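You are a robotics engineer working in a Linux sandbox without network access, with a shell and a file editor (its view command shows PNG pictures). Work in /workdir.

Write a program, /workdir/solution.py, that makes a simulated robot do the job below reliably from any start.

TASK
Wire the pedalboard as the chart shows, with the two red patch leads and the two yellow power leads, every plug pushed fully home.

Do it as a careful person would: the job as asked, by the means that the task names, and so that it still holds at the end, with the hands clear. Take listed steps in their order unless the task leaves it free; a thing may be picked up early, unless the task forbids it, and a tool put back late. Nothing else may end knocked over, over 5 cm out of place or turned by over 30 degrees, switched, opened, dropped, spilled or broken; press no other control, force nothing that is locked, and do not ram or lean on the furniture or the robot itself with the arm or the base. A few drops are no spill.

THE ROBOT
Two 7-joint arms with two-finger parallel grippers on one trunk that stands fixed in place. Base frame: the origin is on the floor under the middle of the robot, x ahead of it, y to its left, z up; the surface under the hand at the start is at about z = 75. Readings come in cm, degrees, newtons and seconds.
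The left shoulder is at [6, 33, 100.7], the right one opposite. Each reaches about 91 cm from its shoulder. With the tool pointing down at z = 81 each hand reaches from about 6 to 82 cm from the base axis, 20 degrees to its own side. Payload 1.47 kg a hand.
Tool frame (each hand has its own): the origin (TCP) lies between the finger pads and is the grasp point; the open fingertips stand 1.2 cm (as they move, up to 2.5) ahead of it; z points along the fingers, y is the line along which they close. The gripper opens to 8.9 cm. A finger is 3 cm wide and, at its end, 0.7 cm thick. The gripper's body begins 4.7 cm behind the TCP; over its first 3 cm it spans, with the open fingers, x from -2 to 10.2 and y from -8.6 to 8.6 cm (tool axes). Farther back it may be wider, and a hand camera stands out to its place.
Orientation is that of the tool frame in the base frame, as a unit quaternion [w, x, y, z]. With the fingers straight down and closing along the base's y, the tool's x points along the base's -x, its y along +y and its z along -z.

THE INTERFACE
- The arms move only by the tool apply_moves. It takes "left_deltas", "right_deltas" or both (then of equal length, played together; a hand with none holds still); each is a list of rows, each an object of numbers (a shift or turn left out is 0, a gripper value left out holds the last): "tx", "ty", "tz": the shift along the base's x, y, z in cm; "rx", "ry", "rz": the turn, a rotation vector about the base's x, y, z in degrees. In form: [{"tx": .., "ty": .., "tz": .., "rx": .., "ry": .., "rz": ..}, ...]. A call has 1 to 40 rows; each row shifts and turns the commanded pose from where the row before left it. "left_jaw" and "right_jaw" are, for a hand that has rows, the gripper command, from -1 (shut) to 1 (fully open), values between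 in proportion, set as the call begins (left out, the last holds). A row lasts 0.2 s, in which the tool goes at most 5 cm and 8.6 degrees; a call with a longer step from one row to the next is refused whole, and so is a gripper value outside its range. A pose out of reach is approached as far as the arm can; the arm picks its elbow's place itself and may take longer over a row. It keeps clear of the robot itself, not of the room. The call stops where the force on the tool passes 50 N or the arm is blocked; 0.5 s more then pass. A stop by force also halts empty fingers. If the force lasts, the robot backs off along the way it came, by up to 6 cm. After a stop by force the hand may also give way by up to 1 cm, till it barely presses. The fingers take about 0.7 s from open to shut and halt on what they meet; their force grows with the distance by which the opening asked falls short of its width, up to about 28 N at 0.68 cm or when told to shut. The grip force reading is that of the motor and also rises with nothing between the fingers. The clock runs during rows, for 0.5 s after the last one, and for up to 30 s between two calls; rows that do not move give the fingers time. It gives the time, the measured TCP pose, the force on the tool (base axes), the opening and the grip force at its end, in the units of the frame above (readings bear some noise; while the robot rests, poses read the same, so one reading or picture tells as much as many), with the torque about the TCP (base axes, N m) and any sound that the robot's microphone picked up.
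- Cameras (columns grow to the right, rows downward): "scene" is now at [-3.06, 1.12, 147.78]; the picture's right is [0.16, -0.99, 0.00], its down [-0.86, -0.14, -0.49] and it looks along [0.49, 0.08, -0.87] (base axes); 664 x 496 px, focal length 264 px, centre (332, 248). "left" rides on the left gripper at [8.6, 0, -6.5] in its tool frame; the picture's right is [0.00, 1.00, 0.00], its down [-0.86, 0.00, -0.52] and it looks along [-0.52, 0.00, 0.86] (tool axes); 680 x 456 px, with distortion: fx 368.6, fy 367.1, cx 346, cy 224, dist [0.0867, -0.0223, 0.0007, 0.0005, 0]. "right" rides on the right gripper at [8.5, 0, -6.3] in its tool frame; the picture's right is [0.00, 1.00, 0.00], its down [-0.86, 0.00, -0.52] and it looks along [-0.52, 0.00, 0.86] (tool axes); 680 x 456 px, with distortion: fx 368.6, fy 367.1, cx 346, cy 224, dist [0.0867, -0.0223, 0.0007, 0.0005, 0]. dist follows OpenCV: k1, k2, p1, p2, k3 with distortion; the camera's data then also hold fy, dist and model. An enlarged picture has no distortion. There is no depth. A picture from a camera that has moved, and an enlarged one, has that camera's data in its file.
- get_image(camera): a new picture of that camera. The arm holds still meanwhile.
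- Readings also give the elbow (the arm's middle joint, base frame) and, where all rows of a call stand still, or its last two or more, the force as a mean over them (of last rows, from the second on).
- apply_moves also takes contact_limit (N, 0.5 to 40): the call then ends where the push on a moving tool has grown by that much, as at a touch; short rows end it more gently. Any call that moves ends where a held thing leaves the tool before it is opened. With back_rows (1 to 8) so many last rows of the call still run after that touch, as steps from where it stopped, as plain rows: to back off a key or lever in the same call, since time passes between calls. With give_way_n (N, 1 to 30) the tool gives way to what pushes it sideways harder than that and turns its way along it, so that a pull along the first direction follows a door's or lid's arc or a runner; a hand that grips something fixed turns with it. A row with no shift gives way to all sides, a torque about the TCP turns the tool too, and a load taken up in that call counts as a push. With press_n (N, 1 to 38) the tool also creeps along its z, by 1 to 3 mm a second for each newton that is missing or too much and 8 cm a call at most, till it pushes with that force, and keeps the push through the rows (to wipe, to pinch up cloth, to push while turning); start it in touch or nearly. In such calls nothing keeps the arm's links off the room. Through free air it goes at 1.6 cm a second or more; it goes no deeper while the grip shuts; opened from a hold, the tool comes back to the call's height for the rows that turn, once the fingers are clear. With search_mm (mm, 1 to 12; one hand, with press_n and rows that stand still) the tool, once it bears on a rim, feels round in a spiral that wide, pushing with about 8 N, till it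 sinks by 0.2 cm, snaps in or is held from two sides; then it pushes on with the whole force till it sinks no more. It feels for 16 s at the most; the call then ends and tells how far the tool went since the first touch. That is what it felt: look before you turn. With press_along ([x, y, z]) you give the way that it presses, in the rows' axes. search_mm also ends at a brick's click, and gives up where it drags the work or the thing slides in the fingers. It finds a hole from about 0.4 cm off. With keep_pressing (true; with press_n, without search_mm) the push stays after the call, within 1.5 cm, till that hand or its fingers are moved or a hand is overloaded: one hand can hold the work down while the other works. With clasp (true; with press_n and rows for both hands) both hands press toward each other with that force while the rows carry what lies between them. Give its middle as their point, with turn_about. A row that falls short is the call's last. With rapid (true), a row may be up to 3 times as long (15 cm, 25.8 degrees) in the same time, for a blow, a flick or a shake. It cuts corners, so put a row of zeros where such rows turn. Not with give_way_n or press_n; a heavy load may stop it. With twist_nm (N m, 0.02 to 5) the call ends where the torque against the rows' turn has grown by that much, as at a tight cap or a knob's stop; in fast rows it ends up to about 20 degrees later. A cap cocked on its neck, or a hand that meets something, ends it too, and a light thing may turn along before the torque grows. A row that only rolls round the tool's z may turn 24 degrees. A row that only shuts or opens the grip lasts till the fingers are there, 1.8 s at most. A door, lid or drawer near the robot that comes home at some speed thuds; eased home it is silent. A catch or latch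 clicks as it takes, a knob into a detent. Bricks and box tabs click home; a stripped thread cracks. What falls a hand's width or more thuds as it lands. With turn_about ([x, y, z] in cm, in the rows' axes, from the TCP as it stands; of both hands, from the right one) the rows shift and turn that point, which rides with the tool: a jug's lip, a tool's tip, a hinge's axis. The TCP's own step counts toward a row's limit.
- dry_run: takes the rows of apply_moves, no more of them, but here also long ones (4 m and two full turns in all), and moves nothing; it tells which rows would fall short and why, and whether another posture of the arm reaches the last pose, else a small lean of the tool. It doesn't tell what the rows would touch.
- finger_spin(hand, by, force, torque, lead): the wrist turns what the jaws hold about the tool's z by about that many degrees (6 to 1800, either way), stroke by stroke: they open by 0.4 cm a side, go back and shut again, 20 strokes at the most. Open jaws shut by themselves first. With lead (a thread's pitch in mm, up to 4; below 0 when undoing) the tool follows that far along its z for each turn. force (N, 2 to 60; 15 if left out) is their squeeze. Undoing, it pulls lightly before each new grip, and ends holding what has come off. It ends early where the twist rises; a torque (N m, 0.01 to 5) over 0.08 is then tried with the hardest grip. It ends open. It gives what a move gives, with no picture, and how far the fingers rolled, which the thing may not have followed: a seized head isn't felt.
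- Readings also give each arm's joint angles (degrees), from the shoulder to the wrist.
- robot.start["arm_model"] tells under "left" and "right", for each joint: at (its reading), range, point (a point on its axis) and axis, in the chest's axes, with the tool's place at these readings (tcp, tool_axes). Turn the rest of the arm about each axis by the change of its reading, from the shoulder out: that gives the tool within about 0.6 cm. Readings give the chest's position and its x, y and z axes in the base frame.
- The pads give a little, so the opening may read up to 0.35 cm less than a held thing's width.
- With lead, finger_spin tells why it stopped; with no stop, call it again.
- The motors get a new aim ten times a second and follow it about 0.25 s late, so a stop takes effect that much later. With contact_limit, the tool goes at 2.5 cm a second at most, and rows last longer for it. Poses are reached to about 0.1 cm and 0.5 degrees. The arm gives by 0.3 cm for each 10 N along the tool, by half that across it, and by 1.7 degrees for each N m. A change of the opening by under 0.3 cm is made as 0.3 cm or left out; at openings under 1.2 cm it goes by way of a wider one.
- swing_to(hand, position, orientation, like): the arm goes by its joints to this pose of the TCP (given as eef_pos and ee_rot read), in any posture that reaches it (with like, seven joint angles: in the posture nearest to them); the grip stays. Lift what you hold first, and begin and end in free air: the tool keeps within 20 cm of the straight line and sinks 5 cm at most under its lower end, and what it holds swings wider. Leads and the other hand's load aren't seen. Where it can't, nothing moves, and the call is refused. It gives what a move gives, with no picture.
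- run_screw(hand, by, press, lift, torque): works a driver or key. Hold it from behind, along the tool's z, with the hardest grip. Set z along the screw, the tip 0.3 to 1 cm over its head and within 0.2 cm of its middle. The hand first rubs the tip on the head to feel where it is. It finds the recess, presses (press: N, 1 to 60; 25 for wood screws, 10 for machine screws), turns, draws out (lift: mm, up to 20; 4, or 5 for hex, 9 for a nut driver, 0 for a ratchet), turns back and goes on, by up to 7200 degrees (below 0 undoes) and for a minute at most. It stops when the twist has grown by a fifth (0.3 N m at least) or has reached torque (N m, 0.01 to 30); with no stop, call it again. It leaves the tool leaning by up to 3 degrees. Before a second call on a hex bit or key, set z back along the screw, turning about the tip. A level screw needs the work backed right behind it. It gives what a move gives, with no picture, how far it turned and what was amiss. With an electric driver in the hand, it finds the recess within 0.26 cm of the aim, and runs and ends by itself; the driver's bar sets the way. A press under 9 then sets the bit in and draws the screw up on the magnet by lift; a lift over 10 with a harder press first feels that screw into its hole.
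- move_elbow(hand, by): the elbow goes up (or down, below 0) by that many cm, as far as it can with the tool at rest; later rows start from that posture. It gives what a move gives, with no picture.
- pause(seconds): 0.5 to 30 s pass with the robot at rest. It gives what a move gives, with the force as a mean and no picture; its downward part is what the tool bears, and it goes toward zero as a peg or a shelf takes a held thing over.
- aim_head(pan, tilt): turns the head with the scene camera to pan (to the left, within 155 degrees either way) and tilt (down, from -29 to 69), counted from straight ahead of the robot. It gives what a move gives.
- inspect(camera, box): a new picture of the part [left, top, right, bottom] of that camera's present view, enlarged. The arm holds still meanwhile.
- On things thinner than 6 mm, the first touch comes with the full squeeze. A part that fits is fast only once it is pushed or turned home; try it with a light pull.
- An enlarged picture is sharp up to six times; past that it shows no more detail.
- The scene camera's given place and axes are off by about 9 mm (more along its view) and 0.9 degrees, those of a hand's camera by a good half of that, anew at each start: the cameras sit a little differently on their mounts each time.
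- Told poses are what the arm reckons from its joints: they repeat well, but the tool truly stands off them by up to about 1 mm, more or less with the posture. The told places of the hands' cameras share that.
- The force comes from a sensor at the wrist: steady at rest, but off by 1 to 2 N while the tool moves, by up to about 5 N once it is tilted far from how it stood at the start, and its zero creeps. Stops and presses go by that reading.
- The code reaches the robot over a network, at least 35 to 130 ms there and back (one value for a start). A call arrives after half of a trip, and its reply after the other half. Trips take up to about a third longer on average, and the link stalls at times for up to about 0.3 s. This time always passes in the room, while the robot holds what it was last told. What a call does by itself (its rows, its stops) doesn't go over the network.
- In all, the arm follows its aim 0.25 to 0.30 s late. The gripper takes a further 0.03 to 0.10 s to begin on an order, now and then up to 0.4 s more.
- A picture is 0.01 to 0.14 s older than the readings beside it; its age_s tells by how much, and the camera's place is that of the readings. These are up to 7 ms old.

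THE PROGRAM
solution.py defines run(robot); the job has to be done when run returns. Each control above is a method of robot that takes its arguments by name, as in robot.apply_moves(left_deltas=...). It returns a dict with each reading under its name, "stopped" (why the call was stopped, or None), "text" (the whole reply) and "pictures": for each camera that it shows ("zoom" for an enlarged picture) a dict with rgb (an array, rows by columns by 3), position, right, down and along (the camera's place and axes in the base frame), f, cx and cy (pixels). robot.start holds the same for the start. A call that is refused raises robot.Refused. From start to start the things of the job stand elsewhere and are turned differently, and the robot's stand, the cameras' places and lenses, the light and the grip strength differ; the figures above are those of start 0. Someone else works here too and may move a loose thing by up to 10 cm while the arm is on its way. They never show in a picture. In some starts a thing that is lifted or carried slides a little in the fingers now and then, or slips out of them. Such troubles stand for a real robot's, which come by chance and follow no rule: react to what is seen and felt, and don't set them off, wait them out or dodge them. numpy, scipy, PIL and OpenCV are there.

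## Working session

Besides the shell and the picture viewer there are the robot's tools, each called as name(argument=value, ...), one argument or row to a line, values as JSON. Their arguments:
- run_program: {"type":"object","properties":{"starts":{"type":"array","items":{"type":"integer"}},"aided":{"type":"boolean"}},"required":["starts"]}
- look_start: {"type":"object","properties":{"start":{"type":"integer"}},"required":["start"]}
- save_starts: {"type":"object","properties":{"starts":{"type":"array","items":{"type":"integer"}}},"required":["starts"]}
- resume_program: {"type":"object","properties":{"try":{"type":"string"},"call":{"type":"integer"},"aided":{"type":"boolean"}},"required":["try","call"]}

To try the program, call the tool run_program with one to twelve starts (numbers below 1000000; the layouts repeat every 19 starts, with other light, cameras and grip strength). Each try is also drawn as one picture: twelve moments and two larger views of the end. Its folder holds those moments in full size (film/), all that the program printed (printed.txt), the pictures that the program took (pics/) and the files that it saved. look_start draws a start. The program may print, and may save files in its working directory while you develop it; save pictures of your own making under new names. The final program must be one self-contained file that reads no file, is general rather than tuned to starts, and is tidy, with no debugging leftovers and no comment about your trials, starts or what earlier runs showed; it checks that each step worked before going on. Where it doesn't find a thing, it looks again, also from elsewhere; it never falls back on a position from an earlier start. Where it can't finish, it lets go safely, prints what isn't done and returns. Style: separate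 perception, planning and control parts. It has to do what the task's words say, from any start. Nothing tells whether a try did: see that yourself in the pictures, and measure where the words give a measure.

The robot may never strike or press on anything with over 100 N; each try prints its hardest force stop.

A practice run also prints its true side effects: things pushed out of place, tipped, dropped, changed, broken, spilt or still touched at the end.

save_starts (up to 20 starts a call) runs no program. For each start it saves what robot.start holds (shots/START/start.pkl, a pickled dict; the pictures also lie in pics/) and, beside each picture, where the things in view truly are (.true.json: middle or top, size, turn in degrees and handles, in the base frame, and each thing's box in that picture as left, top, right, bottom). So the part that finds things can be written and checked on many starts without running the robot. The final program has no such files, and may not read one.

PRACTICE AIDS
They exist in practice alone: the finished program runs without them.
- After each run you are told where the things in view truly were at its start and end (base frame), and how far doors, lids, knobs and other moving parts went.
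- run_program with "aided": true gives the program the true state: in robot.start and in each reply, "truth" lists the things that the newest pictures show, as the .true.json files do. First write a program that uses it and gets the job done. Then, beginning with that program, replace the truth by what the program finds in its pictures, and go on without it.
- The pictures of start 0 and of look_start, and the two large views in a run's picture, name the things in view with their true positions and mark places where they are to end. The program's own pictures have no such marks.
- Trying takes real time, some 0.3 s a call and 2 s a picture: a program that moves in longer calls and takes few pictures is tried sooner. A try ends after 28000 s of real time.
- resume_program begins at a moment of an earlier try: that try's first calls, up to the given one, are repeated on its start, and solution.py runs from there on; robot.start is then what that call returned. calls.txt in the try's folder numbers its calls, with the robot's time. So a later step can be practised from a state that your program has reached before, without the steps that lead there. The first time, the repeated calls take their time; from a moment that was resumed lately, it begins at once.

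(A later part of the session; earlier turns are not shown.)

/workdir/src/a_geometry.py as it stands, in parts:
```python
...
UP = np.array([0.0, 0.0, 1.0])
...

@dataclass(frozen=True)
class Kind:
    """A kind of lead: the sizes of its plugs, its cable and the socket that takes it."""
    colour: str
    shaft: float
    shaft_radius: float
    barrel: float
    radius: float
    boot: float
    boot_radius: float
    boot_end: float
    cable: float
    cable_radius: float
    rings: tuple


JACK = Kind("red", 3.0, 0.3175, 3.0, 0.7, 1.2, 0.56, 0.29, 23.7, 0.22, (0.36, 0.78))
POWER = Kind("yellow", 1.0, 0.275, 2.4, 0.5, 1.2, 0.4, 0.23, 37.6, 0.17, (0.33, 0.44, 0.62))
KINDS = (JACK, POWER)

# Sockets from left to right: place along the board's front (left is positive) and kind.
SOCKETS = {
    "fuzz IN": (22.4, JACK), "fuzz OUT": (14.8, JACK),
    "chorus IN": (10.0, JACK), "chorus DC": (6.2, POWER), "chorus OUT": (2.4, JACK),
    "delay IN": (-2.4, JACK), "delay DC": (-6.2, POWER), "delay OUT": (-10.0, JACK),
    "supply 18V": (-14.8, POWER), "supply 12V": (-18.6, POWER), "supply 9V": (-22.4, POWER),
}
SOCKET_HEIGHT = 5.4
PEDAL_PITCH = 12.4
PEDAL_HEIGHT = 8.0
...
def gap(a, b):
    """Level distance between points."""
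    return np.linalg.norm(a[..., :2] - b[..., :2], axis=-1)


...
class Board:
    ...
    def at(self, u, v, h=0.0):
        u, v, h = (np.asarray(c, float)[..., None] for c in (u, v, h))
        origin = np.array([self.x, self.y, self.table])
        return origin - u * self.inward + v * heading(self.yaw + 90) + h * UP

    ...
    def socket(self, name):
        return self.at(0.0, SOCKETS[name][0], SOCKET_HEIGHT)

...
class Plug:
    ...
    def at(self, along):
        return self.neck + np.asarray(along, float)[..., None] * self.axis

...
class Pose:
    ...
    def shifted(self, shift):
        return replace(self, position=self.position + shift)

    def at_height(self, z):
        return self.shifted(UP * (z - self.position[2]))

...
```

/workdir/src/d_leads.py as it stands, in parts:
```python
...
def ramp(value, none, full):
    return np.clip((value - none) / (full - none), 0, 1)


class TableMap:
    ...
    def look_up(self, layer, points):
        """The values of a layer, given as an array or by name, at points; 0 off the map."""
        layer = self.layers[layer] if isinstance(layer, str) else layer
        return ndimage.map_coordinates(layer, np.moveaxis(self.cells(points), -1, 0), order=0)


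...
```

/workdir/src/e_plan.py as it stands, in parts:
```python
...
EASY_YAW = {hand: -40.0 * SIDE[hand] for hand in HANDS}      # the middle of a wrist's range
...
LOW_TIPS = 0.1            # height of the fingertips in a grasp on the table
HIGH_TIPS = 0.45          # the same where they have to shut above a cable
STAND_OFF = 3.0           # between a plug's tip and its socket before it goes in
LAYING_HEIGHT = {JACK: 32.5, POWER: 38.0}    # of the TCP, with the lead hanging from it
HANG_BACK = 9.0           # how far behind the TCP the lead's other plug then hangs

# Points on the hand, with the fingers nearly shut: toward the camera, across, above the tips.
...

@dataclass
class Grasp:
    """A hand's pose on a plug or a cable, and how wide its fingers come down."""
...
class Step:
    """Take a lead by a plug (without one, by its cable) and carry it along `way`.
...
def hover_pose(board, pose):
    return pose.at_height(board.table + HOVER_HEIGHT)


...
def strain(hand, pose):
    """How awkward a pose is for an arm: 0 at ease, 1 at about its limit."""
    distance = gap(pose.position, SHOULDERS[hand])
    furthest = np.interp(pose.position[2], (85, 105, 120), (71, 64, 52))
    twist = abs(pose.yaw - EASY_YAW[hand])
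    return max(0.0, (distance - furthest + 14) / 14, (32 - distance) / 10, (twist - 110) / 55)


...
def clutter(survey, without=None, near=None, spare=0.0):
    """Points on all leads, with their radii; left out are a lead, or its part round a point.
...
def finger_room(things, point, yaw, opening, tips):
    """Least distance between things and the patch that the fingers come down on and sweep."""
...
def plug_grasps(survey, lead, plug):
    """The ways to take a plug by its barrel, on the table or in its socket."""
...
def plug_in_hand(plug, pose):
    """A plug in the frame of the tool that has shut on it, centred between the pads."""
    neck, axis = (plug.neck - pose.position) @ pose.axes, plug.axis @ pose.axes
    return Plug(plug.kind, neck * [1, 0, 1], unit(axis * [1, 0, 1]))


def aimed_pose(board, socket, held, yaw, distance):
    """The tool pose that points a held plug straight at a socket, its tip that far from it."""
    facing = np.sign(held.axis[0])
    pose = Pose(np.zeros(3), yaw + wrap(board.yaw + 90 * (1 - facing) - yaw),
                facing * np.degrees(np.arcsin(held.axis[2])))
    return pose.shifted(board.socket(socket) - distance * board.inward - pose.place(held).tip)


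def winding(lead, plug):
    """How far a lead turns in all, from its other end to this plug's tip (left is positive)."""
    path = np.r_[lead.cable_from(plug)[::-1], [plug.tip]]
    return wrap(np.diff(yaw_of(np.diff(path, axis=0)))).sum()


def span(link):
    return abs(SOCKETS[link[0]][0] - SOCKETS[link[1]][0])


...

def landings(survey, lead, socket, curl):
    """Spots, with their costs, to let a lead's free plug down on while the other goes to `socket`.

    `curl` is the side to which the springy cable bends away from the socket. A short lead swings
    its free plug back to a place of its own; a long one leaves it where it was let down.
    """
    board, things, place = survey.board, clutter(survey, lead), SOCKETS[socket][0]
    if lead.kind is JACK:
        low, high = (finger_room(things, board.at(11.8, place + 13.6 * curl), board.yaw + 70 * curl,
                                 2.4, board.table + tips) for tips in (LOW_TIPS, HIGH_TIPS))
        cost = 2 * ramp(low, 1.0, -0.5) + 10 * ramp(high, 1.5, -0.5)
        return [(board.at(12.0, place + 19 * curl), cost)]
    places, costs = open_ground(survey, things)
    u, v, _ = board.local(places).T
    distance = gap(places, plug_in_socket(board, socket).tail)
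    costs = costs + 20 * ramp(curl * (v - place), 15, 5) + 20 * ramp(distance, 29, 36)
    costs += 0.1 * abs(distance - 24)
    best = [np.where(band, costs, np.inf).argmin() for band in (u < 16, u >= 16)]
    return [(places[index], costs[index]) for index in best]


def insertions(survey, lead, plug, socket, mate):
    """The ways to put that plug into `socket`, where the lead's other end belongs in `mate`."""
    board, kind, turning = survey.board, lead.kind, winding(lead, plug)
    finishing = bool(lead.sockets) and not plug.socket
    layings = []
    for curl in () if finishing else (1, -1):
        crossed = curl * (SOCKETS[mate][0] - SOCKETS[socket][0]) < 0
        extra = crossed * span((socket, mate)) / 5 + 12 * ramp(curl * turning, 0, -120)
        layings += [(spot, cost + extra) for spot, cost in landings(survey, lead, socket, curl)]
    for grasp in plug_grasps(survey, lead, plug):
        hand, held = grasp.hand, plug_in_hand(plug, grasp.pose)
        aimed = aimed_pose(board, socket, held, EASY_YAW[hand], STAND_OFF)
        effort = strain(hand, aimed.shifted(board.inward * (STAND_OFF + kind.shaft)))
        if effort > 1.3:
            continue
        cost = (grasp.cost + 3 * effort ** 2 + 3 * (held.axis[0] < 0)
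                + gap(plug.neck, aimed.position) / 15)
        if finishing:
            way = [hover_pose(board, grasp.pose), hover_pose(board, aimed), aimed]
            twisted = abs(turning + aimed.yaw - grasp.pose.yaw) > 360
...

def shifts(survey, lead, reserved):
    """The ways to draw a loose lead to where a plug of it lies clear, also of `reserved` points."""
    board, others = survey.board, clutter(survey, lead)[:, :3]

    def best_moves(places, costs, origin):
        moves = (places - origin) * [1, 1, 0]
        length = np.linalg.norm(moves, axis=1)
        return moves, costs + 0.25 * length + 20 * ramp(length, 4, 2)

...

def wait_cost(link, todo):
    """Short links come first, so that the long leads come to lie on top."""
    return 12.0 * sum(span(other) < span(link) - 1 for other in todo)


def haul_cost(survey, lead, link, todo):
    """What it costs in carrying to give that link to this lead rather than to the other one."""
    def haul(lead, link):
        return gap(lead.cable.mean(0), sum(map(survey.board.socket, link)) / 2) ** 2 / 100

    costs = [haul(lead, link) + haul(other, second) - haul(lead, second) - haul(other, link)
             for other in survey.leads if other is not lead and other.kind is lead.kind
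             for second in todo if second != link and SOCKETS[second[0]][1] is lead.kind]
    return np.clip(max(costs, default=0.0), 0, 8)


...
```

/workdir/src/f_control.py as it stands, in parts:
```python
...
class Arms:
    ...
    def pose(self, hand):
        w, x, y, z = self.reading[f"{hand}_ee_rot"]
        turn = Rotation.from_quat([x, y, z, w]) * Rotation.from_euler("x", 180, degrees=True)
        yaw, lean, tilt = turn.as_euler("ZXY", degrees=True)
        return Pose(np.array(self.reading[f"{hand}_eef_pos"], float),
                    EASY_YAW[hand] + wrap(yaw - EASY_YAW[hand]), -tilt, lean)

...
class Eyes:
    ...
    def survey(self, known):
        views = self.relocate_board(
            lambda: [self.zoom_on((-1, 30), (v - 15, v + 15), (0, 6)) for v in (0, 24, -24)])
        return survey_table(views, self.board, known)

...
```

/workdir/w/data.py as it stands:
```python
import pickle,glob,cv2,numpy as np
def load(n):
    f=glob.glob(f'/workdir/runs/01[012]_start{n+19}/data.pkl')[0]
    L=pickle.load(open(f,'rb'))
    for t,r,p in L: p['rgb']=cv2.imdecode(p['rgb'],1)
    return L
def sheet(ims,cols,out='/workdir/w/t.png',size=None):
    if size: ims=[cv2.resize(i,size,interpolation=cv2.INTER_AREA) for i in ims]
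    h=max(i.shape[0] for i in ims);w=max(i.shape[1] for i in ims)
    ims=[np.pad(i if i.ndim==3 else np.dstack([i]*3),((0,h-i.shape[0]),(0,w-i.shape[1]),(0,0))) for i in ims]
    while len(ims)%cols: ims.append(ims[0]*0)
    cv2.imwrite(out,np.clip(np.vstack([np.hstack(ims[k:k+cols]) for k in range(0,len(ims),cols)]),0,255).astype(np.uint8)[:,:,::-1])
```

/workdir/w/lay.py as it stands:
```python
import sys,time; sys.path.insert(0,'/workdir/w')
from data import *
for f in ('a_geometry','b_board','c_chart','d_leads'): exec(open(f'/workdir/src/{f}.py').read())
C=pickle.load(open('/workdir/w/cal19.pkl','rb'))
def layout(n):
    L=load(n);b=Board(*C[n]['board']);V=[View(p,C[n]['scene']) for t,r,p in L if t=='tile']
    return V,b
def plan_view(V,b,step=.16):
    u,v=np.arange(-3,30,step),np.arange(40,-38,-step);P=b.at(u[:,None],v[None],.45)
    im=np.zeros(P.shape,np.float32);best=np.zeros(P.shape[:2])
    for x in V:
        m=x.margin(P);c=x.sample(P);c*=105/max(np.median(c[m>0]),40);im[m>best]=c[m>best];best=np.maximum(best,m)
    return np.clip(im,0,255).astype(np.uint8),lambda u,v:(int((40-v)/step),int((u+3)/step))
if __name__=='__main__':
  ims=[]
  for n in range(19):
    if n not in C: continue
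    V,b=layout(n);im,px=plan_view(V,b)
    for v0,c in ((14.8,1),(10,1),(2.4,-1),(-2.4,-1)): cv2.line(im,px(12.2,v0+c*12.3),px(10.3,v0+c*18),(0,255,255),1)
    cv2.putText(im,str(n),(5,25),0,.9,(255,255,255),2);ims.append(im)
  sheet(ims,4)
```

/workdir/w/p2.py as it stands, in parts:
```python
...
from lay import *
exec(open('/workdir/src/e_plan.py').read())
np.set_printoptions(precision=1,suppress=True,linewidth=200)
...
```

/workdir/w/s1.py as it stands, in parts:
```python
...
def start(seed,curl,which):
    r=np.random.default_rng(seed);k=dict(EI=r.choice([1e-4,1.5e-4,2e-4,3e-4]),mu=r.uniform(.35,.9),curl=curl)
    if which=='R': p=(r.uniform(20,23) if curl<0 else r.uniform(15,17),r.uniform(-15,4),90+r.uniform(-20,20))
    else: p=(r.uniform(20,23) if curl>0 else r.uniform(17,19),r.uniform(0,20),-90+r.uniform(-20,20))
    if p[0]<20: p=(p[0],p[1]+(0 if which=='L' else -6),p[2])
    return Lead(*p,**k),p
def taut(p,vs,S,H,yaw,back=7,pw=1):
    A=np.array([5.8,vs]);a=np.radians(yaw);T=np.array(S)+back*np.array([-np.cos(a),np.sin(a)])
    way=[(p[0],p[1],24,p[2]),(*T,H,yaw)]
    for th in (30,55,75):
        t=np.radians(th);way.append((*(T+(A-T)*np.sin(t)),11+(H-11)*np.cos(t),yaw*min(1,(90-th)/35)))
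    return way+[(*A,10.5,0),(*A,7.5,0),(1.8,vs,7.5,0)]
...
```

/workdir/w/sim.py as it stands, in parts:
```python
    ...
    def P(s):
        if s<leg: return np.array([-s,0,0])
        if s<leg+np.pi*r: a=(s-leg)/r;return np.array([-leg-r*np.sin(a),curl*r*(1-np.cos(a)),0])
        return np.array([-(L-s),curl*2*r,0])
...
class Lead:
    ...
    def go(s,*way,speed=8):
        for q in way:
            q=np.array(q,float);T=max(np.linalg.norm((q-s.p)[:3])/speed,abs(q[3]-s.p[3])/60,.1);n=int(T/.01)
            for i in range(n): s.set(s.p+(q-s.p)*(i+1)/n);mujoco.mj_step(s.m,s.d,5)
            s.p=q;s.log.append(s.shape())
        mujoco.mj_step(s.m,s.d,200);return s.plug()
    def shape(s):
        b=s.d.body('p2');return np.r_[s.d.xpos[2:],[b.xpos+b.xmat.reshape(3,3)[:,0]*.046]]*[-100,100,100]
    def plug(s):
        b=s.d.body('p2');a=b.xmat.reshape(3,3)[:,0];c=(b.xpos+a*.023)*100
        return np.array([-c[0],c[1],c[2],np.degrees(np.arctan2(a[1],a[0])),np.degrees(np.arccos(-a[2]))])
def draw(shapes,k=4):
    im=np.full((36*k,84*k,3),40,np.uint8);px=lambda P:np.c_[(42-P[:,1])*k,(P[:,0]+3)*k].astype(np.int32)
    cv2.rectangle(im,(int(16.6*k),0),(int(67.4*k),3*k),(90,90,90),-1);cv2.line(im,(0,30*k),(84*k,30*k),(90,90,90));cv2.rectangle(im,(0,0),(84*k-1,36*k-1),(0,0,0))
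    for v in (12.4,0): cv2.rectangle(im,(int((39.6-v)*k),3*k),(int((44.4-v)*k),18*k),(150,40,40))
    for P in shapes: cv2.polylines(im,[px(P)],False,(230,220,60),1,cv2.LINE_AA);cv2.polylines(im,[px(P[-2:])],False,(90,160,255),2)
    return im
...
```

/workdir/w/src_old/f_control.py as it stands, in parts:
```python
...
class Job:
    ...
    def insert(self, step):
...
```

```bash
cd /workdir && cat w/sim.py && echo ------- && cat w/s1.py && echo ------ && cat w/debug.py && echo ----- && cat w/exp1.py && cat w/lg.sh
```

```text
"""My own rough model of a springy lead, in the board frame (x=-u, y=v, z=h), for trying out ways."""
import numpy as np, mujoco, cv2
from scipy.spatial.transform import Rotation as R
def build(EI=1e-4,mp=0.006,w=0.014,mu=0.6,curl=1,N=20,L=.376,GJ=0.8):
    # plug 1 at origin pointing +x (TCP on its barrel); cable goes -x, bends to +y*curl
    r=.03;leg=(L-np.pi*r)/2;s=np.linspace(0,L,N+1)
    def P(s):
        if s<leg: return np.array([-s,0,0])
        if s<leg+np.pi*r: a=(s-leg)/r;return np.array([-leg-r*np.sin(a),curl*r*(1-np.cos(a)),0])
        return np.array([-(L-s),curl*2*r,0])
    pts=np.array([P(x) for x in s])+[-.018,0,0];ds=L/N;k=EI/ds
    x=f'<body name="p1" pos="0 0 0.005"><freejoint/><geom type="capsule" fromto="-.012 0 0 .02 0 0" size=".004" mass=".02" contype="0" conaffinity="0"/>'
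    prev=np.zeros(3)
    for i in range(N):
        d=pts[i+1]-pts[i]
        x+=f'<body name="c{i}" pos="{" ".join(map(str,pts[i]-prev))}"><joint type="ball" stiffness="{k}" damping="{k*.03}" armature="2e-7"/><geom type="capsule" fromto="0 0 0 {d[0]} {d[1]} 0" size=".0017" mass="{w*ds}"/>'
        prev=pts[i]
    x+=f'<body name="p2" pos="{" ".join(map(str,pts[N]-prev))}"><geom type="capsule" fromto=".016 0 0 .032 0 0" size=".005" mass="{mp*.85}"/><geom type="capsule" fromto=".003 0 0 .043 0 0" size=".00275" mass="{mp*.15}"/></body>'+'</body>'*(N+1)
    return mujoco.MjModel.from_xml_string(f'''<mujoco><option timestep=".002" integrator="implicitfast" cone="elliptic" impratio="3"/>
<default><geom friction="{mu} .005 .0001" solref=".006 1"/></default><worldbody>
<geom type="box" size=".25 .8 .05" pos="-.02 0 -.05"/><geom type="box" size=".06 .254 .03" pos=".06 0 .05"/>
<geom type="capsule" fromto="0 .148 .054 -.15 .148 .03" size=".003"/><geom type="capsule" fromto="0 .10 .054 -.15 .10 .03" size=".003"/><geom type="capsule" fromto="-.15 .148 .03 -.15 .10 .03" size=".003"/>
<geom type="capsule" fromto="0 .024 .054 -.15 .024 .03" size=".003"/><geom type="capsule" fromto="0 -.024 .054 -.15 -.024 .03" size=".003"/><geom type="capsule" fromto="-.15 .024 .03 -.15 -.024 .03" size=".003"/>
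<body name="hand" mocap="true" pos="0 0 .005"/>{x}</worldbody><equality><weld body1="hand" body2="p1" solref=".005 1"/></equality></mujoco>''')
class Lead:
    def __init__(s,u,v,yaw,**k):
        s.m=build(**k);s.d=mujoco.MjData(s.m);s.p=np.array([u,v,2.62,yaw],float);s.set(s.p)
        s.d.qpos[:3]=s.d.mocap_pos[0];s.d.qpos[3:7]=s.d.mocap_quat[0];mujoco.mj_step(s.m,s.d,150);s.log=[]
    def set(s,p):
        s.d.mocap_pos[0]=[-p[0]/100,p[1]/100,(p[2]-2.12)/100];a=np.radians(p[3])/2;s.d.mocap_quat[0]=[np.cos(a),0,0,np.sin(a)]
    def go(s,*way,speed=8):
        for q in way:
            q=np.array(q,float);T=max(np.linalg.norm((q-s.p)[:3])/speed,abs(q[3]-s.p[3])/60,.1);n=int(T/.01)
            for i in range(n): s.set(s.p+(q-s.p)*(i+1)/n);mujoco.mj_step(s.m,s.d,5)
            s.p=q;s.log.append(s.shape())
        mujoco.mj_step(s.m,s.d,200);return s.plug()
    def shape(s):
        b=s.d.body('p2');return np.r_[s.d.xpos[2:],[b.xpos+b.xmat.reshape(3,3)[:,0]*.046]]*[-100,100,100]
    def plug(s):
        b=s.d.body('p2');a=b.xmat.reshape(3,3)[:,0];c=(b.xpos+a*.023)*100
        return np.array([-c[0],c[1],c[2],np.degrees(np.arctan2(a[1],a[0])),np.degrees(np.arccos(-a[2]))])
def draw(shapes,k=4):
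    im=np.full((36*k,84*k,3),40,np.uint8);px=lambda P:np.c_[(42-P[:,1])*k,(P[:,0]+3)*k].astype(np.int32)
    cv2.rectangle(im,(int(16.6*k),0),(int(67.4*k),3*k),(90,90,90),-1);cv2.line(im,(0,30*k),(84*k,30*k),(90,90,90));cv2.rectangle(im,(0,0),(84*k-1,36*k-1),(0,0,0))
    for v in (12.4,0): cv2.rectangle(im,(int((39.6-v)*k),3*k),(int((44.4-v)*k),18*k),(150,40,40))
    for P in shapes: cv2.polylines(im,[px(P)],False,(230,220,60),1,cv2.LINE_AA);cv2.polylines(im,[px(P[-2:])],False,(90,160,255),2)
    return im
if __name__=='__main__':
    import time;np.set_printoptions(precision=0,suppress=True)
    for EI in (.5e-4,1e-4,2e-4):
      for mu in (.4,.8):
        t=time.time();o=[]
        l=Lead(21.7,6.5,92,EI=EI,mu=mu,curl=-1);o.append(l.go((21.7,6.5,13.5,92),(5.8,-6.2,13.5,0),(5.8,-6.2,7.5,0),(1.8,-6.2,7.5,0)))
        l=Lead(21.6,-9,75,EI=EI,mu=mu,curl=-1);o.append(l.go((21.6,-9,13.5,75),(5.8,-6.2,13.5,0),(5.8,-6.2,7.5,0),(1.8,-6.2,7.5,0)))
        l=Lead(21.7,6.5,92,EI=EI,mu=mu,curl=-1);o.append(l.go((21.7,6.5,24,92),(8,-26,38,0)));o.append(l.go((8,-26,34,0),(5.8,-6.2,10.5,0),(5.8,-6.2,7.5,0),(1.8,-6.2,7.5,0)))
        o.append(l.go((13,-21,50,-90)))
        print(EI,mu,*o,'%.1f'%(time.time()-t))
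    print('real: (15,6,101) (8,-12,-15) ? (1,-24,-37) hang (12,-15)')
-------
import sys; sys.path.insert(0,'/workdir/w')
from sim import *
from data import sheet
from multiprocessing import Pool
def start(seed,curl,which):
    r=np.random.default_rng(seed);k=dict(EI=r.choice([1e-4,1.5e-4,2e-4,3e-4]),mu=r.uniform(.35,.9),curl=curl)
    if which=='R': p=(r.uniform(20,23) if curl<0 else r.uniform(15,17),r.uniform(-15,4),90+r.uniform(-20,20))
    else: p=(r.uniform(20,23) if curl>0 else r.uniform(17,19),r.uniform(0,20),-90+r.uniform(-20,20))
    if p[0]<20: p=(p[0],p[1]+(0 if which=='L' else -6),p[2])
    return Lead(*p,**k),p
def taut(p,vs,S,H,yaw,back=7,pw=1):
    A=np.array([5.8,vs]);a=np.radians(yaw);T=np.array(S)+back*np.array([-np.cos(a),np.sin(a)])
    way=[(p[0],p[1],24,p[2]),(*T,H,yaw)]
    for th in (30,55,75):
        t=np.radians(th);way.append((*(T+(A-T)*np.sin(t)),11+(H-11)*np.cos(t),yaw*min(1,(90-th)/35)))
    return way+[(*A,10.5,0),(*A,7.5,0),(1.8,vs,7.5,0)]
def one(a):
    seed,(which,curl,vs,S,H,yaw)=a;l,p=start(seed,curl,which);l.go(*taut(p,vs,S,H,yaw));return l.shape()
def trial(cases,f,n=10,cols=4):
    ims=[]
    with Pool(2) as P:
        for c in cases:
            im=draw(P.map(f,[(s,c) for s in range(n)]));cv2.putText(im,str(c),(3,138),0,.4,(255,255,255));ims.append(im)
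    sheet(ims,cols)
if __name__=='__main__':
    trial([(w,c,vs,S,H,y*np.sign(vs-S[1])) for w,c,vs,S in (('R',-1,6.2,(16,-30)),('L',1,-18.6,(20,16)),('L',1,-22.4,(20,12)),('R',-1,-6.2,(16,-36))) for H in (38,43) for y in (0,70)],one)
------


# ---------------- practice-only logging ----------------
import pickle as _pk, time as _time
np.set_printoptions(precision=2, suppress=True, linewidth=220)
_log = open("log.txt", "w"); _S = {"n": 0, "h": 0, "t0": _time.time()}
def L(*a): print(*a, file=_log, flush=True)
def _enc(p):
    p = dict(p); p["rgb"] = cv2.imencode(".png", p["rgb"])[1]; return p
def _wrap(owner, name, after=None, before=None):
    f = getattr(owner, name) if owner else globals()[name]
    def g(*a, **k):
        if before: before(*a, **k)
        r = f(*a, **k)
        if after: after(r, *a, **k)
        return r
    setattr(owner, name, g) if owner else globals().__setitem__(name, g)
def _loc(p): return _S["job"].eyes.board.local(p)
def _pl(p): return p.socket or "(%.1f,%.1f,%d)" % (*_loc(p.neck)[:2], wrap(yaw_of(p.axis) - _S["job"].eyes.board.yaw))
def _survey(s, views, board, known):
    _S["n"] += 1; _S["survey"] = s
    t = s.table; im = np.zeros(t.points.shape, np.float32); best = np.zeros(t.points.shape[:2])
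    for v in views:
        m = v.margin(t.points); c = v.sample(t.points); c *= 95 / max(np.median(c[m > 0]), 60); im[m > best] = c[m > best]; best = np.maximum(best, m)
    im = np.ascontiguousarray(np.clip(im, 0, 255).astype(np.uint8)[:, ::-1])
    def px(P):
        c = t.cells(P); return np.stack([im.shape[1] - 1 - c[..., 1], c[..., 0]], -1).round().astype(np.int32)
    for k, l in enumerate(s.leads):
        col = [(0, 255, 255), (255, 255, 255), (0, 120, 255), (255, 0, 255), (0, 255, 0), (0, 0, 0)][k % 6]
        for q in px(l.cable)[::2]: cv2.circle(im, tuple(map(int, q)), 1, col, -1)
        for p in l.plugs: cv2.line(im, tuple(map(int, px(p.neck))), tuple(map(int, px(p.tip))), col, 1)
    cv2.putText(im, "%d" % _S["n"], (5, 30), 0, 1, (255, 255, 255), 2)
    cv2.imwrite("sv%02d.jpg" % _S["n"], im[:, :, ::-1])
    _pk.dump(dict(pics=[_enc(v.picture) for v in views], mount=_S["job"].eyes.mounts["scene"], board=(board.x, board.y, board.table, board.yaw),
                  known=[[(p.kind.colour, p.neck, p.axis, p.socket) for p in l.plugs] for l in known], truth=_S.get("truth")), open("sv%02d.pkl" % _S["n"], "wb"))
    L("SURVEY", _S["n"], "call", _S["calls"], "t", _S["job"].arms.reading["t"], "board %.2f %.2f %.2f" % (board.x, board.y, board.yaw), [l.kind.colour[0] + ":" + "-".join(map(_pl, l.plugs)) for l in s.leads],
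      {k: v if v is None else round(float(v), 2) for k, v in s.proud.items()})
_wrap(None, "survey_table", _survey)
def _uv(p): return "(%.1f,%.1f)" % tuple(_loc(p)[:2])
def _step(self, st):
    g = st.grasp; b = self.eyes.board
    L("STEP", st.lead.kind.colour[0], (_pl(st.plug) if st.plug else "cable" + _uv(g.pose.position)) + ("^" if 2.8 < g.pose.position[2] - b.table < 4 else ""), "->", st.socket or _uv(st.way[-1].position),
      "@" + _uv(st.spot) if st.spot is not None else "", "RESEAT" if not st.way else "", g.hand, "%d->%d c%.1f" % (g.pose.yaw, (st.way or [g.pose])[-1].yaw, st.cost))
_wrap(Job, "carry_out", before=_step)
def _inhand(pose, e, T):
    T = [t for t in T or [] if t["name"].endswith("plug")]
    if not T: return None, ""
    w = pose.place(e); c = (w.tip + w.tail) / 2; best = min(T, key=lambda t: np.linalg.norm(c - t["centre"]))
    return best, "truth-prior %s tilt %s yaw %.0f" % ((np.array(best["centre"]) - c) @ pose.axes, best.get("tilt"), wrap(best["yaw"] + 90 - yaw_of(w.axis)))
def _held(r, view, offset, pose, e):
    _S["h"] += 1; eyes = _S["job"].eyes; best, tr = _inhand(pose, r[0], _S.get("truth")); b = eyes.board; hand = _S["held"][0]
    _S["held"] = (hand, r[0])
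    L("  held", _S["h"], "s %.2f dtip" % r[1], (r[0].tip - e.tip)[::2] * [np.sign(e.axis[0]), -1], "pitch %.1f" % np.degrees(np.arcsin(-r[0].axis[2])), "off", offset.round(), "w", eyes.arms.width(hand), tr)
    _pk.dump(dict(hand=hand, side=_enc(view.picture), mounts=eyes.mounts, offset=offset, board=(b.x, b.y, b.table, b.yaw),
                  pose=(pose.position, pose.yaw, pose.tilt, pose.lean), e=(e.kind.colour, e.neck, e.axis), truth=best), open("held%02d.pkl" % _S["h"], "wb"))
_wrap(None, "held_plug", _held)
def _close(r, view, board, plug): L("  close", r and _pl(r))
_wrap(None, "close_look", _close)
def _pre_push(self, hand, held, socket): _S["push"] = (hand, held, socket, self.arms.force(hand), [])
def _post_push(r, self, hand, held, socket):
    tr = _S.pop("push")[-1]
    L("  push", r, socket in self.snapped, "n", len(tr), "peak %.1f" % max(x[3] for x in tr), "end(u,v,h)", np.array(tr[-1][:3]), "|", " ".join("%.2f:%.0f/%.0f" % (-x[0], x[3], x[4]) for x in tr if x[3] > 2 or x[4] > 2))
_wrap(Job, "push_home", _post_push, _pre_push)
def _post_pull(r, self, hand, held, socket):
    L("  pull", " ".join("%.2f:%.0f/%.0f" % (-x[0], x[3], x[4]) for x in _S.pop("push")[-1]))
_wrap(Job, "unplug", _post_pull, _pre_push)
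_wrap(Arms, "park", lambda r, self, hand: L("    park", hand, self.reading[hand + "_elbow"], self.reading[hand + "_joint angles"]))
class _Spy:
    def __init__(s, r): s.r = r; s.start = r.start; s.Refused = r.Refused; _S["calls"] = 0
    def __getattr__(s, name):
        def call(**k):
            _S["calls"] += 1
            try: r = getattr(s.r, name)(**k)
            except s.Refused as e: L("  REFUSED", name, str(e)[:200]); raise
            if name == "swing_to": L("  swing", k["hand"])
            if r.get("truth") and r.get("pictures"): _S["truth"] = r["truth"]
            extra = [l for l in r["text"].split("\n") if not l.startswith(("t:", "left", "right", "chest", "head"))]
            if name == "apply_moves" and _S.get("held", (0, 0))[1]:
                hand, e = _S["held"]; a = _S["job"].arms; a.reading = r
                if "push" not in _S: L("    carry", _S["calls"], _inhand(a.pose(hand), e, r.get("truth"))[1], a.width(hand))
            if name == "dry_run":
                if "every row" not in r["text"]: L("  dry:", r["text"][:200].replace("\n", " "))
            elif name == "apply_moves":
                if extra and extra != ["heard: snap"]: L("  [%d]" % _S["calls"], extra)
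                if "push" in _S:
                    hand, held, socket, f0, tr = _S["push"]; a = _S["job"].arms; a.reading = r; b = _S["job"].eyes.board
                    f = a.force(hand) - f0; tip = b.local(a.pose(hand).place(held).tip) - b.local(b.socket(socket)); pu = -f @ b.inward
                    tr.append((*tip, pu, np.linalg.norm(f + pu * b.inward)))
            return r
        return call
_wrap(Job, "take", lambda r, self, st: _S.__setitem__("held", (st.grasp.hand, r)))
_wrap(Job, "let_go", before=lambda *a: (_S.pop("held", None), "push" in _S and L("  trace", " ".join("%.2f:%.0f/%.0f" % (-x[0], x[3], x[4]) for x in _S.pop("push")[-1]))))
_wrap(Job, "__init__", lambda r, self, robot: _S.__setitem__("job", self))
_wrap(Trouble, "__init__", before=lambda self, *a: L("  TROUBLE", _S["calls"], *a))
_wrap(Eyes, "calibrate", lambda r, self: L("CAL", *self.mounts.values()))
_run = run
def run(robot):
    _run(_Spy(robot)); L("END real %.0f s" % (_time.time() - _S["t0"]))
-----


def _other(job, hand, held):
    T = [t for t in job.arms.reading.get("truth") or [] if t["name"] == "power plug"]
    w = job.arms.pose(hand).place(held); b = job.eyes.board
    T = [t for t in T if np.linalg.norm(np.array(t["centre"]) - w.neck) > 2.5 and all(np.linalg.norm(np.array(t["centre"]) - q) > 2.0 for q in _S["fixed"])]
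    return " ".join("(%.1f,%.1f,%.1f y%d t%s)" % (*b.local(np.array(t["centre"])), wrap(t["yaw"] + 90 - b.yaw), t.get("tilt")) for t in T) or "?"
_adv = Job.advance
def _advance(self):
    if len(self.snapped) < 4: return _adv(self)
    s = self.eyes.survey(self.known); b = s.board; rng = np.random.default_rng(int(b.x * 1000))
    ys = sorted([l for l in s.leads if l.kind is POWER], key=lambda l: b.local(l.cable.mean(0))[1]); lead = ys[0]
    _S["fixed"] = [p.at(1.1) for p in ys[1].plugs]
    want = 1 if rng.random() < .5 else -1
    opts = [(g.cost + 10 * (np.sign(winding(lead, p)) != want) + 5 * (plug_in_hand(p, g.pose).axis[0] < 0) + 3 * (g.hand == "left"), k, p, g) for p in lead.plugs for k, g in enumerate(plug_grasps(s, lead, p))]
    _, _, p, g = min(opts, key=lambda o: o[0]); curl = np.sign(winding(lead, p)); hand = g.hand
    held = self.take(Step(lead, p, g, [], 0)); _S.pop("held"); arms = self.arms
    socket = "supply 9V" if curl > 0 else "delay DC"; v0 = SOCKETS[socket][0]
    aimed = aimed_pose(b, socket, held, EASY_YAW[hand], STAND_OFF)
    V = list(itertools.product((60, 90, 120), (8, 13), (15, 21))); rng.shuffle(V)
    for yaw, u, dv in V + V[:4]:
        top = Pose(b.at(u, v0 + curl * dv, 38), aimed.yaw + curl * yaw); out = []
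        try:
            for way in ([arms.pose(hand).at_height(b.table + 24), top], [top.at_height(b.table + 12)], [aimed.shifted(3 * UP), aimed, aimed.shifted(2.4 * b.inward)]):
                arms.carry(hand, *way); arms.reading = arms.robot.get_image(camera="scene") | {k: v for k, v in arms.reading.items() if k not in ("truth", "pictures")}; out.append(_other(self, hand, held))
            arms.carry(hand, aimed)
        except Trouble: pass
        L("EXP", curl, v0, yaw, u, dv, "|", " | ".join(out))
    return []
Job.advance = _advance
#!/bin/bash
# short log
for d in "$@"; do echo "=== $d"; grep -v -e '    carry' -e '    park' -e '^CAL' -e '  close (' -e '^  \[[0-9]*\] \[.stopped' $d/log.txt | sed -e 's/ call [0-9]* t [0-9.]* board [-0-9. ]*\[/ [/' -e "s/'//g" -e 's/ | .*//' -e 's/; the commanded pose.*//' -e 's/ {.*//' -e 's/r:fuzz OUT-chorus IN, /R1 /' -e 's/r:chorus OUT-delay IN, /R2 /' -e 's/y:delay DC-supply 12V/Y1/' -e 's/y:chorus DC-supply 9V/Y2/' -e 's/the force on the tool changed by as much as was asked.*/TOUCH/' | uniq | cut -c1-${W:-170}; done
```

```bash
cd /workdir && cat > w/s2.py <<'EOF'
import sys; sys.path.insert(0,'/workdir/w')
from s1 import *
import itertools
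def one2(a):
    seed,(vs,curl,us,dv,H)=a
    which='RL'[seed%2]
    l,p=start(seed,curl,which);l.go(*taut(p,vs,(us,vs+curl*dv),H,0));return l.shape(),l.plug()
if __name__=='__main__':
    ims=[];np.set_printoptions(precision=1,suppress=True)
    with Pool(2) as P:
        for us,dv in itertools.product((12,18,24),(18,24,30,36)):
            c=(-22.4,1,us,dv,38)
            r=P.map(one2,[(s,c) for s in range(12)]);q=np.array([x[1] for x in r]);q[:,1]+=22.4
            print(us,dv,'med',np.median(q,0),'min',q.min(0)[:2],'max',q.max(0)[:3],flush=True)
            im=draw([x[0] for x in r]);cv2.putText(im,str(c),(3,138),0,.4,(255,255,255));ims.append(im)
    sheet(ims,4)
EOF
time python3 w/s2.py
```

```text
12 18 med [14.8 16.8  0.5 79.6 90.1] min [13.5  8.8] max [22.1 26.9  3.9]
12 24 med [14.6 21.   0.5 77.8 90.1] min [11.8 12.7] max [20.8 27.8  3.9]
12 30 med [14.4 23.6  1.7 79.2 89.4] min [13.1 15.9] max [19.4 27.8  3.7]
12 36 med [14.6 27.3  2.7 83.4 89.3] min [13.9 16.6] max [17.8 28.3  3.6]
18 18 med [16.8 17.8  0.5 82.5 90.1] min [14.5  6. ] max [22.9 20.6  0.5]
18 24 med [16.7 20.8  0.5 81.8 90.1] min [14.4 10.6] max [22.9 25.1  0.5]
18 30 med [16.4 22.2  0.5 82.6 90.1] min [14.  15.2] max [22.5 27.4  3.2]
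18 36 med [16.1 22.7  0.5 83.8 90.1] min [14.4 16.4] max [21.3 28.6  1.6]
24 18 med [21.9 17.1  0.5 98.2 90.1] min [14.5  5. ] max [24.8 23.3  0.5]
24 24 med [21.2 20.5  0.5 95.9 90.1] min [14.5  8.7] max [23.7 24.8  0.5]
24 30 med [20.3 21.8  0.5 94.2 90.1] min [14.7 14. ] max [24.2 26.3  0.5]
24 36 med [19.1 22.6  0.5 92.3 90.1] min [14.7 19.9] max [24.6 27.2  0.5]
real	1m5.454s
user	2m7.578s
sys	0m0.120s
```

View /workdir/w/t.png

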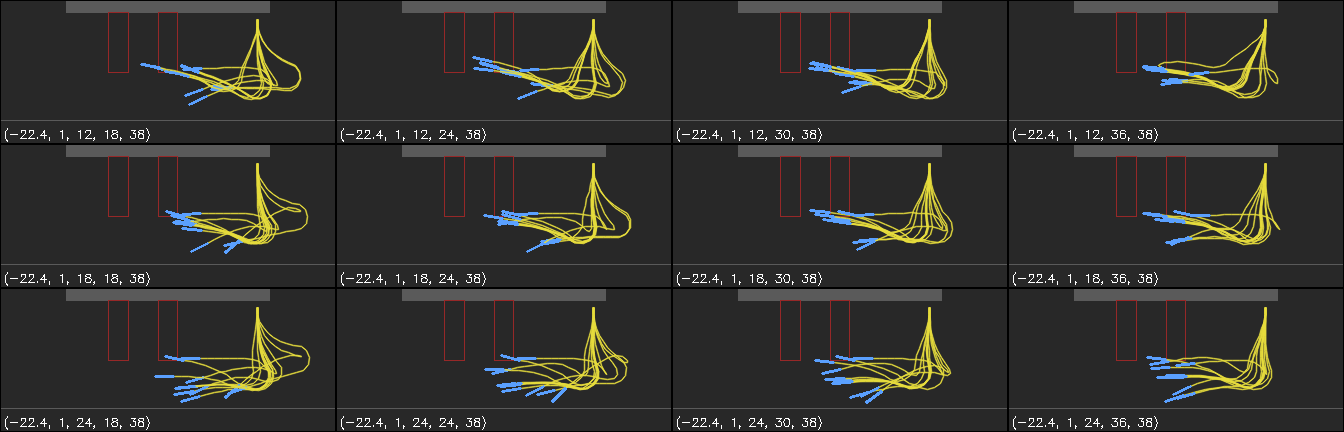

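```bash
cd /workdir && cat > w/s3.py <<'EOF'
import sys; sys.path.insert(0,'/workdir/w')
from s1 import *
import itertools
def one2(a):
    seed,(vs,curl,side,us,dv,H)=a
    which='RL'[seed%2]
    l,p=start(seed,curl,which);l.go(*taut(p,vs,(us,vs+side*dv),H,0));return l.shape(),l.plug()
if __name__=='__main__':
    ims=[];np.set_printoptions(precision=1,suppress=True)
    with Pool(2) as P:
        for c in [(6.2,-1,-1,18,30,38),(6.2,-1,-1,18,36,38),(6.2,-1,-1,18,36,33),(6.2,-1,-1,18,30,43),
                  (6.2,1,-1,18,30,38),(6.2,1,-1,18,36,38),(-6.2,1,-1,18,26,38),(6.2,1,-1,18,36,43),
                  (-18.6,1,1,23,30,38),(-18.6,1,1,23,30,33),(-18.6,1,1,23,24,38),(-18.6,-1,1,23,30,38)]:
            r=P.map(one2,[(s,c) for s in range(14)]);q=np.array([x[1] for x in r]);q[:,1]-=c[0]
            print(c,'med',np.median(q,0),'min',q.min(0)[:2],'max',q.max(0)[:3],flush=True)
            im=draw([x[0] for x in r]);cv2.putText(im,str(c),(3,138),0,.4,(255,255,255));ims.append(im)
    sheet(ims,4)
EOF
time python3 w/s3.py
```

```text
(6.2, -1, -1, 18, 30, 38) med [ 16.6 -18.    0.5 -82.4  90.1] min [ 13.7 -23.9] max [ 21.6 -13.1   0.8]
(6.2, -1, -1, 18, 36, 38) med [ 16.1 -22.3   0.5 -83.5  90.1] min [ 14.3 -25.1] max [ 21.  -18.6   0.5]
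(6.2, -1, -1, 18, 36, 33) med [ 18.3 -15.    0.5 -82.   90.1] min [ 13.3 -23.9] max [28.4 -3.1  1. ]
(6.2, -1, -1, 18, 30, 43) med [ 15.7 -17.2   0.5 -77.6  90.1] min [ 14.6 -23.5] max [ 16.8 -12.2   0.5]
(6.2, 1, -1, 18, 30, 38) med [ 17.9 -17.7   0.5 -99.4  92. ] min [ 16.  -22.2] max [ 23.  -15.4   0.7]
(6.2, 1, -1, 18, 36, 38) med [ 17.3 -23.    0.5 -93.1  92. ] min [ 15.1 -24.9] max [ 20.7 -16.8   0.5]
(-6.2, 1, -1, 18, 26, 38) med [  18.4  -14.9    0.5 -106.8   91.9] min [ 16.9 -19.7] max [ 21.6 -10.4   0.5]
(6.2, 1, -1, 18, 36, 43) med [ 16.3 -22.1   0.5 -96.   91.9] min [ 15.4 -27.9] max [ 18.8 -10.9   0.5]
(-18.6, 1, 1, 23, 30, 38) med [19.4 21.9  0.5 91.7 90.1] min [14.6 12.9] max [23.9 34.6  3.6]
(-18.6, 1, 1, 23, 30, 33) med [18.7 17.6  0.5 92.  90.1] min [12.7  6.5] max [24.2 31.6  0.9]
(-18.6, 1, 1, 23, 24, 38) med [20.8 20.5  0.5 94.9 90.1] min [14.7  8.4] max [23.7 25.3  0.5]
(-18.6, -1, 1, 23, 30, 38) med [ 20.5  18.1   0.5 103.2  92.1] min [14.7 13.1] max [25.3 28.9  0.5]
real	1m27.925s
user	2m35.810s
sys	0m0.134s
```

View /workdir/w/t.png

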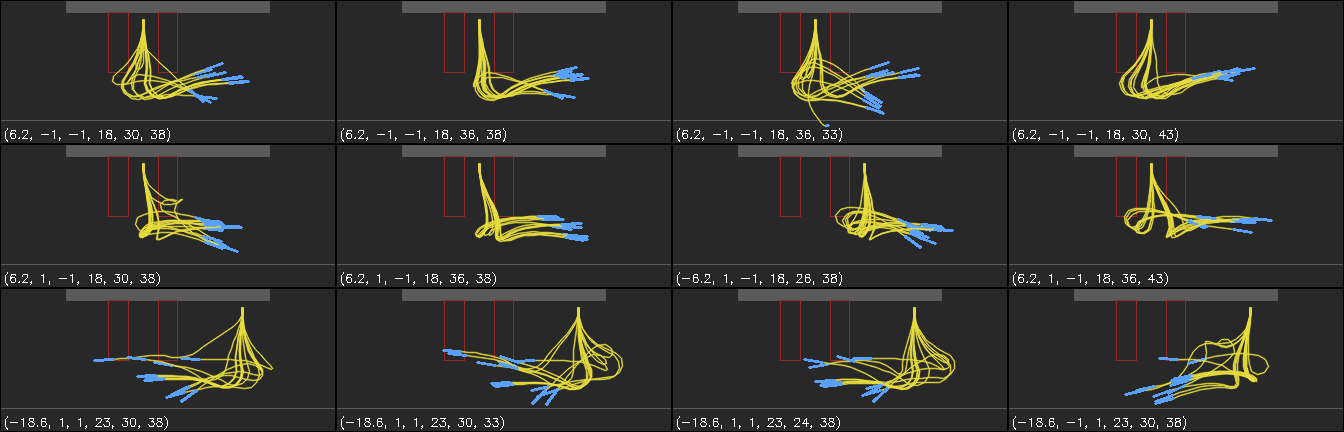

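```bash
cd /workdir && python3 - <<'EOF'
import re
p='src/e_plan.py';s=open(p).read()

s=s.replace('''LAYING_HEIGHT = {JACK: 32.5, POWER: 38.0}    # of the TCP, with the lead hanging from it
HANG_BACK = 9.0           # how far behind the TCP the lead's other plug then hangs
''','')

s=s.replace('''@dataclass
class Grasp:''','''@dataclass(frozen=True)
class Laying:
    """A way to let a lead's free plug down while the held one goes to its socket.

    The lead first hangs from a hand at `height`, its free plug over `spot` and `behind` the TCP.
    The hand comes down along `curve`, given in shares of its way across and of its way down. The
    springy cable then leaves the plug within about `spread` of `rest`. Both places are counted
    from the socket: out, and aside to where the cable bends.
    """
    height: float
    behind: float
    curve: tuple
    spot: tuple
    rest: tuple
    spread: float
    cost: float = 0.0


TAUT_CURVE = ((0.5, 0.13), (0.82, 0.43), (0.97, 0.74))
LAYINGS = {
    JACK: [Laying(32.5, 9.0, ((0.0, 0.18),), (12.0, 19.0), (12.4, 13.6), 0.9)],
    POWER: [Laying(height, 7.0, TAUT_CURVE, (out, aside), (0.6 * out + 6.3, 0.35 * aside + 10), 3.0,
                   (41 - height) / 3 + (36 - aside) / 5)
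            for height in (41.0, 38.0) for out in (16.0, 19.5, 23.0) for aside in (24.0, 30.0, 36.0)],
}


@dataclass
class Grasp:''')

a=s.index('def landings(');b=s.index('def shifts(')
s=s[:a]+'''def landings(survey, lead, socket, curl):
    """The layings for a lead that goes to `socket`, each with its spot and its cost.

    `curl` is the side to which the cable is to bend away from the socket.
    """
    board, things, place = survey.board, clutter(survey, lead), SOCKETS[socket][0]
    scatter = np.array(list(itertools.product((-1, 0, 1), repeat=2)))
    for laying in LAYINGS[lead.kind]:
        u, aside = (laying.rest + laying.spread * scatter).T
        room = np.array([[finger_room(things, rest, board.yaw + 75 * curl, 2 * lead.kind.radius + 1,
                                      board.table + tips) for tips in (LOW_TIPS, HIGH_TIPS)]
                         for rest in board.at(u, place + curl * aside)])
        cost = laying.cost + ramp(room, 0.6, -0.2).mean(0) @ (3, 14)
        v = place + curl * laying.spot[1]
        spot = board.at(laying.spot[0], v)
        if lead.kind is POWER:
            cost += (3 * ramp(np.min(gap(things, spot), initial=9.0), 4.0, 1.0) + 20 * ramp(abs(v), 30, 37)
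                     + 8 * ramp(survey.table.look_up(survey.table.inland, spot[None])[0], 4.0, 1.0))
        yield laying, spot, cost


def laying_way(board, laying, start, spot, aimed):
    """The poses that lift a lead from `start`, hang it over `spot` and bring it down to `aimed`."""
    top = replace(aimed, position=spot + laying.behind * board.inward + laying.height * UP)
    descent = aimed.position + 3 * UP - top.position
    curve = [top.shifted(descent * (across, across, down)) for across, down in laying.curve]
    return [start.at_height(board.table + 24), top, *curve, aimed.shifted(3 * UP), aimed]


def insertions(survey, lead, plug, socket, mate):
    """The ways to put that plug into `socket`, where the lead's other end belongs in `mate`."""
    board, kind, turning = survey.board, lead.kind, winding(lead, plug)
    finishing = bool(lead.sockets) and not plug.socket
    grasps, layings = plug_grasps(survey, lead, plug), []
    for curl in (1, -1) if grasps and not finishing else ():
        crossed = curl * (SOCKETS[mate][0] - SOCKETS[socket][0]) < 0
        extra = crossed * span((socket, mate)) / 5 + 12 * ramp(curl * turning, 0, -120)
        layings += [(laying, spot, cost + extra)
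                    for laying, spot, cost in landings(survey, lead, socket, curl)]
    for grasp in grasps:
        hand, held = grasp.hand, plug_in_hand(plug, grasp.pose)
        aimed = aimed_pose(board, socket, held, EASY_YAW[hand], STAND_OFF)
        effort = strain(hand, aimed.shifted(board.inward * (STAND_OFF + kind.shaft)))
        if effort > 1.3:
            continue
        cost = (grasp.cost + 3 * effort ** 2 + 3 * (held.axis[0] < 0)
                + gap(plug.neck, aimed.position) / 15)
        if finishing:
            way = [hover_pose(board, grasp.pose), hover_pose(board, aimed), aimed]
            twisted = abs(turning + aimed.yaw - grasp.pose.yaw) > 360
            yield Step(lead, plug, grasp, way, cost + 3 * twisted, socket)
        start = grasp.pose.shifted(-board.inward * (STAND_OFF + kind.shaft) * bool(plug.socket))
        for laying, spot, extra in layings:
            way = laying_way(board, laying, start, spot, aimed)
            effort = max(strain(hand, pose) for pose in way[1:])
            if effort < 1.4:
                yield Step(lead, plug, grasp, way, cost + extra + 3 * effort ** 2, socket, spot)


'''+s[b:]

a=s.index('def wait_cost(');b=s.index('def haul_cost(')
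s=s[:a]+'''def wait_cost(link, todo):
    """The short patch leads come first; of the power leads, the one that will lie closest in."""
    if SOCKETS[link[0]][1] is JACK:
        return 0.0
    return sum(14.0 if SOCKETS[other[0]][1] is JACK else 3.0 * (span(other) > span(link))
               for other in todo)


'''+s[b:]
open(p,'w').write(s)
EOF
cat w/p2.py; cat w/rest.py; ls runs | tail -30
```

```text
import sys,time; sys.path.insert(0,'/workdir/w')
from lay import *
exec(open('/workdir/src/e_plan.py').read())
np.set_printoptions(precision=1,suppress=True,linewidth=200)
LINKS=[('fuzz OUT','chorus IN'),('chorus OUT','delay IN'),('chorus DC','supply 9V'),('delay DC','supply 12V')]
def pl(b,p): return p.socket or "(%.0f,%.0f,%d)" % (*b.local(p.neck)[:2], wrap(yaw_of(p.axis) - b.yaw))
def uv(b,p): return "(%.0f,%.0f)"%tuple(b.local(p)[:2])
def show(b,st):
    g=st.grasp;w=(pl(b,st.plug) if st.plug else 'cable'+uv(b,g.pose.position))+('^' if 2.8<g.pose.position[2]-b.table<4 else '')
    to=st.socket or uv(b,st.way[-1].position)
    return f"{st.lead.kind.colour[0]}{w}>{to}{' @'+uv(b,st.spot) if st.spot is not None else ''} {g.hand[0]}{g.pose.yaw:.0f} c{st.cost:.1f}"
def loads(f):
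    d=pickle.load(open(f,'rb'))
    for p in d['pics']: p['rgb']=cv2.imdecode(p['rgb'],1)
    b=Board(*d['board']);K={'red':JACK,'yellow':POWER}
    known=[Lead(K[l[0][0]],[Plug(K[c],n,a,s) for c,n,a,s in l],None) for l in d['known'] if l]
    return [View(p,d['mount']) for p in d['pics']],b,known,d
def distinct(b,steps,n):
    out=[];seen=set()
    for x in steps:
        k=show(b,x).rsplit(' ',2)[0]
        if k not in seen: seen.add(k);out.append(show(b,x))
        if len(out)==n: break
    return ' | '.join(out)
if __name__=='__main__':
  for f in sys.argv[1:] or range(19):
    if str(f).isdigit(): V,b=layout(int(f));known=[]
    else: V,b,known,d=loads(f)
    t0=time.time();s=survey_table(V,b,known);t1=time.time()
    st=next_steps(s,LINKS,[],[])
    print(str(f)[-20:],'%.1f %.1f'%(t1-t0,time.time()-t1),distinct(b,st,3))
import sys,re,glob
# laying results: spot -> rest
for d in sys.argv[2:]:
    L=[l for l in open(d+'/log.txt') if l.startswith(('STEP','SURVEY','  TROUBLE'))]
    for i,l in enumerate(L):
        m=re.match(r'STEP %s (.*?) -> (.*?) @(\S+)\s+(\w+) (\S+)'%sys.argv[1],l)
        if m and i+1<len(L):
            n=L[i+1]
            r=re.search(r"'%s:%s-?([^']*)'"%(sys.argv[1],m[2]),n)
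            print(d[-7:],n.split()[1] if n.startswith('SURVEY') else '',m[1],'>',m[2],m[3],m[4][0],m[5],'=>',r[1] if r else n[:60].strip())
012_start32
012_start33
012_start34
012_start35
012_start36
012_start37
013_start38
013_start55
014_start38
014_start55
015_start57
015_start58
015_start59
015_start60
015_start61
015_start62
015_start63
015_start64
015_start65
015_start66
015_start67
015_start68
016_start76
016_start77
016_start78
016_start79
017_start84
017_start85
017_start93
017_start94
```

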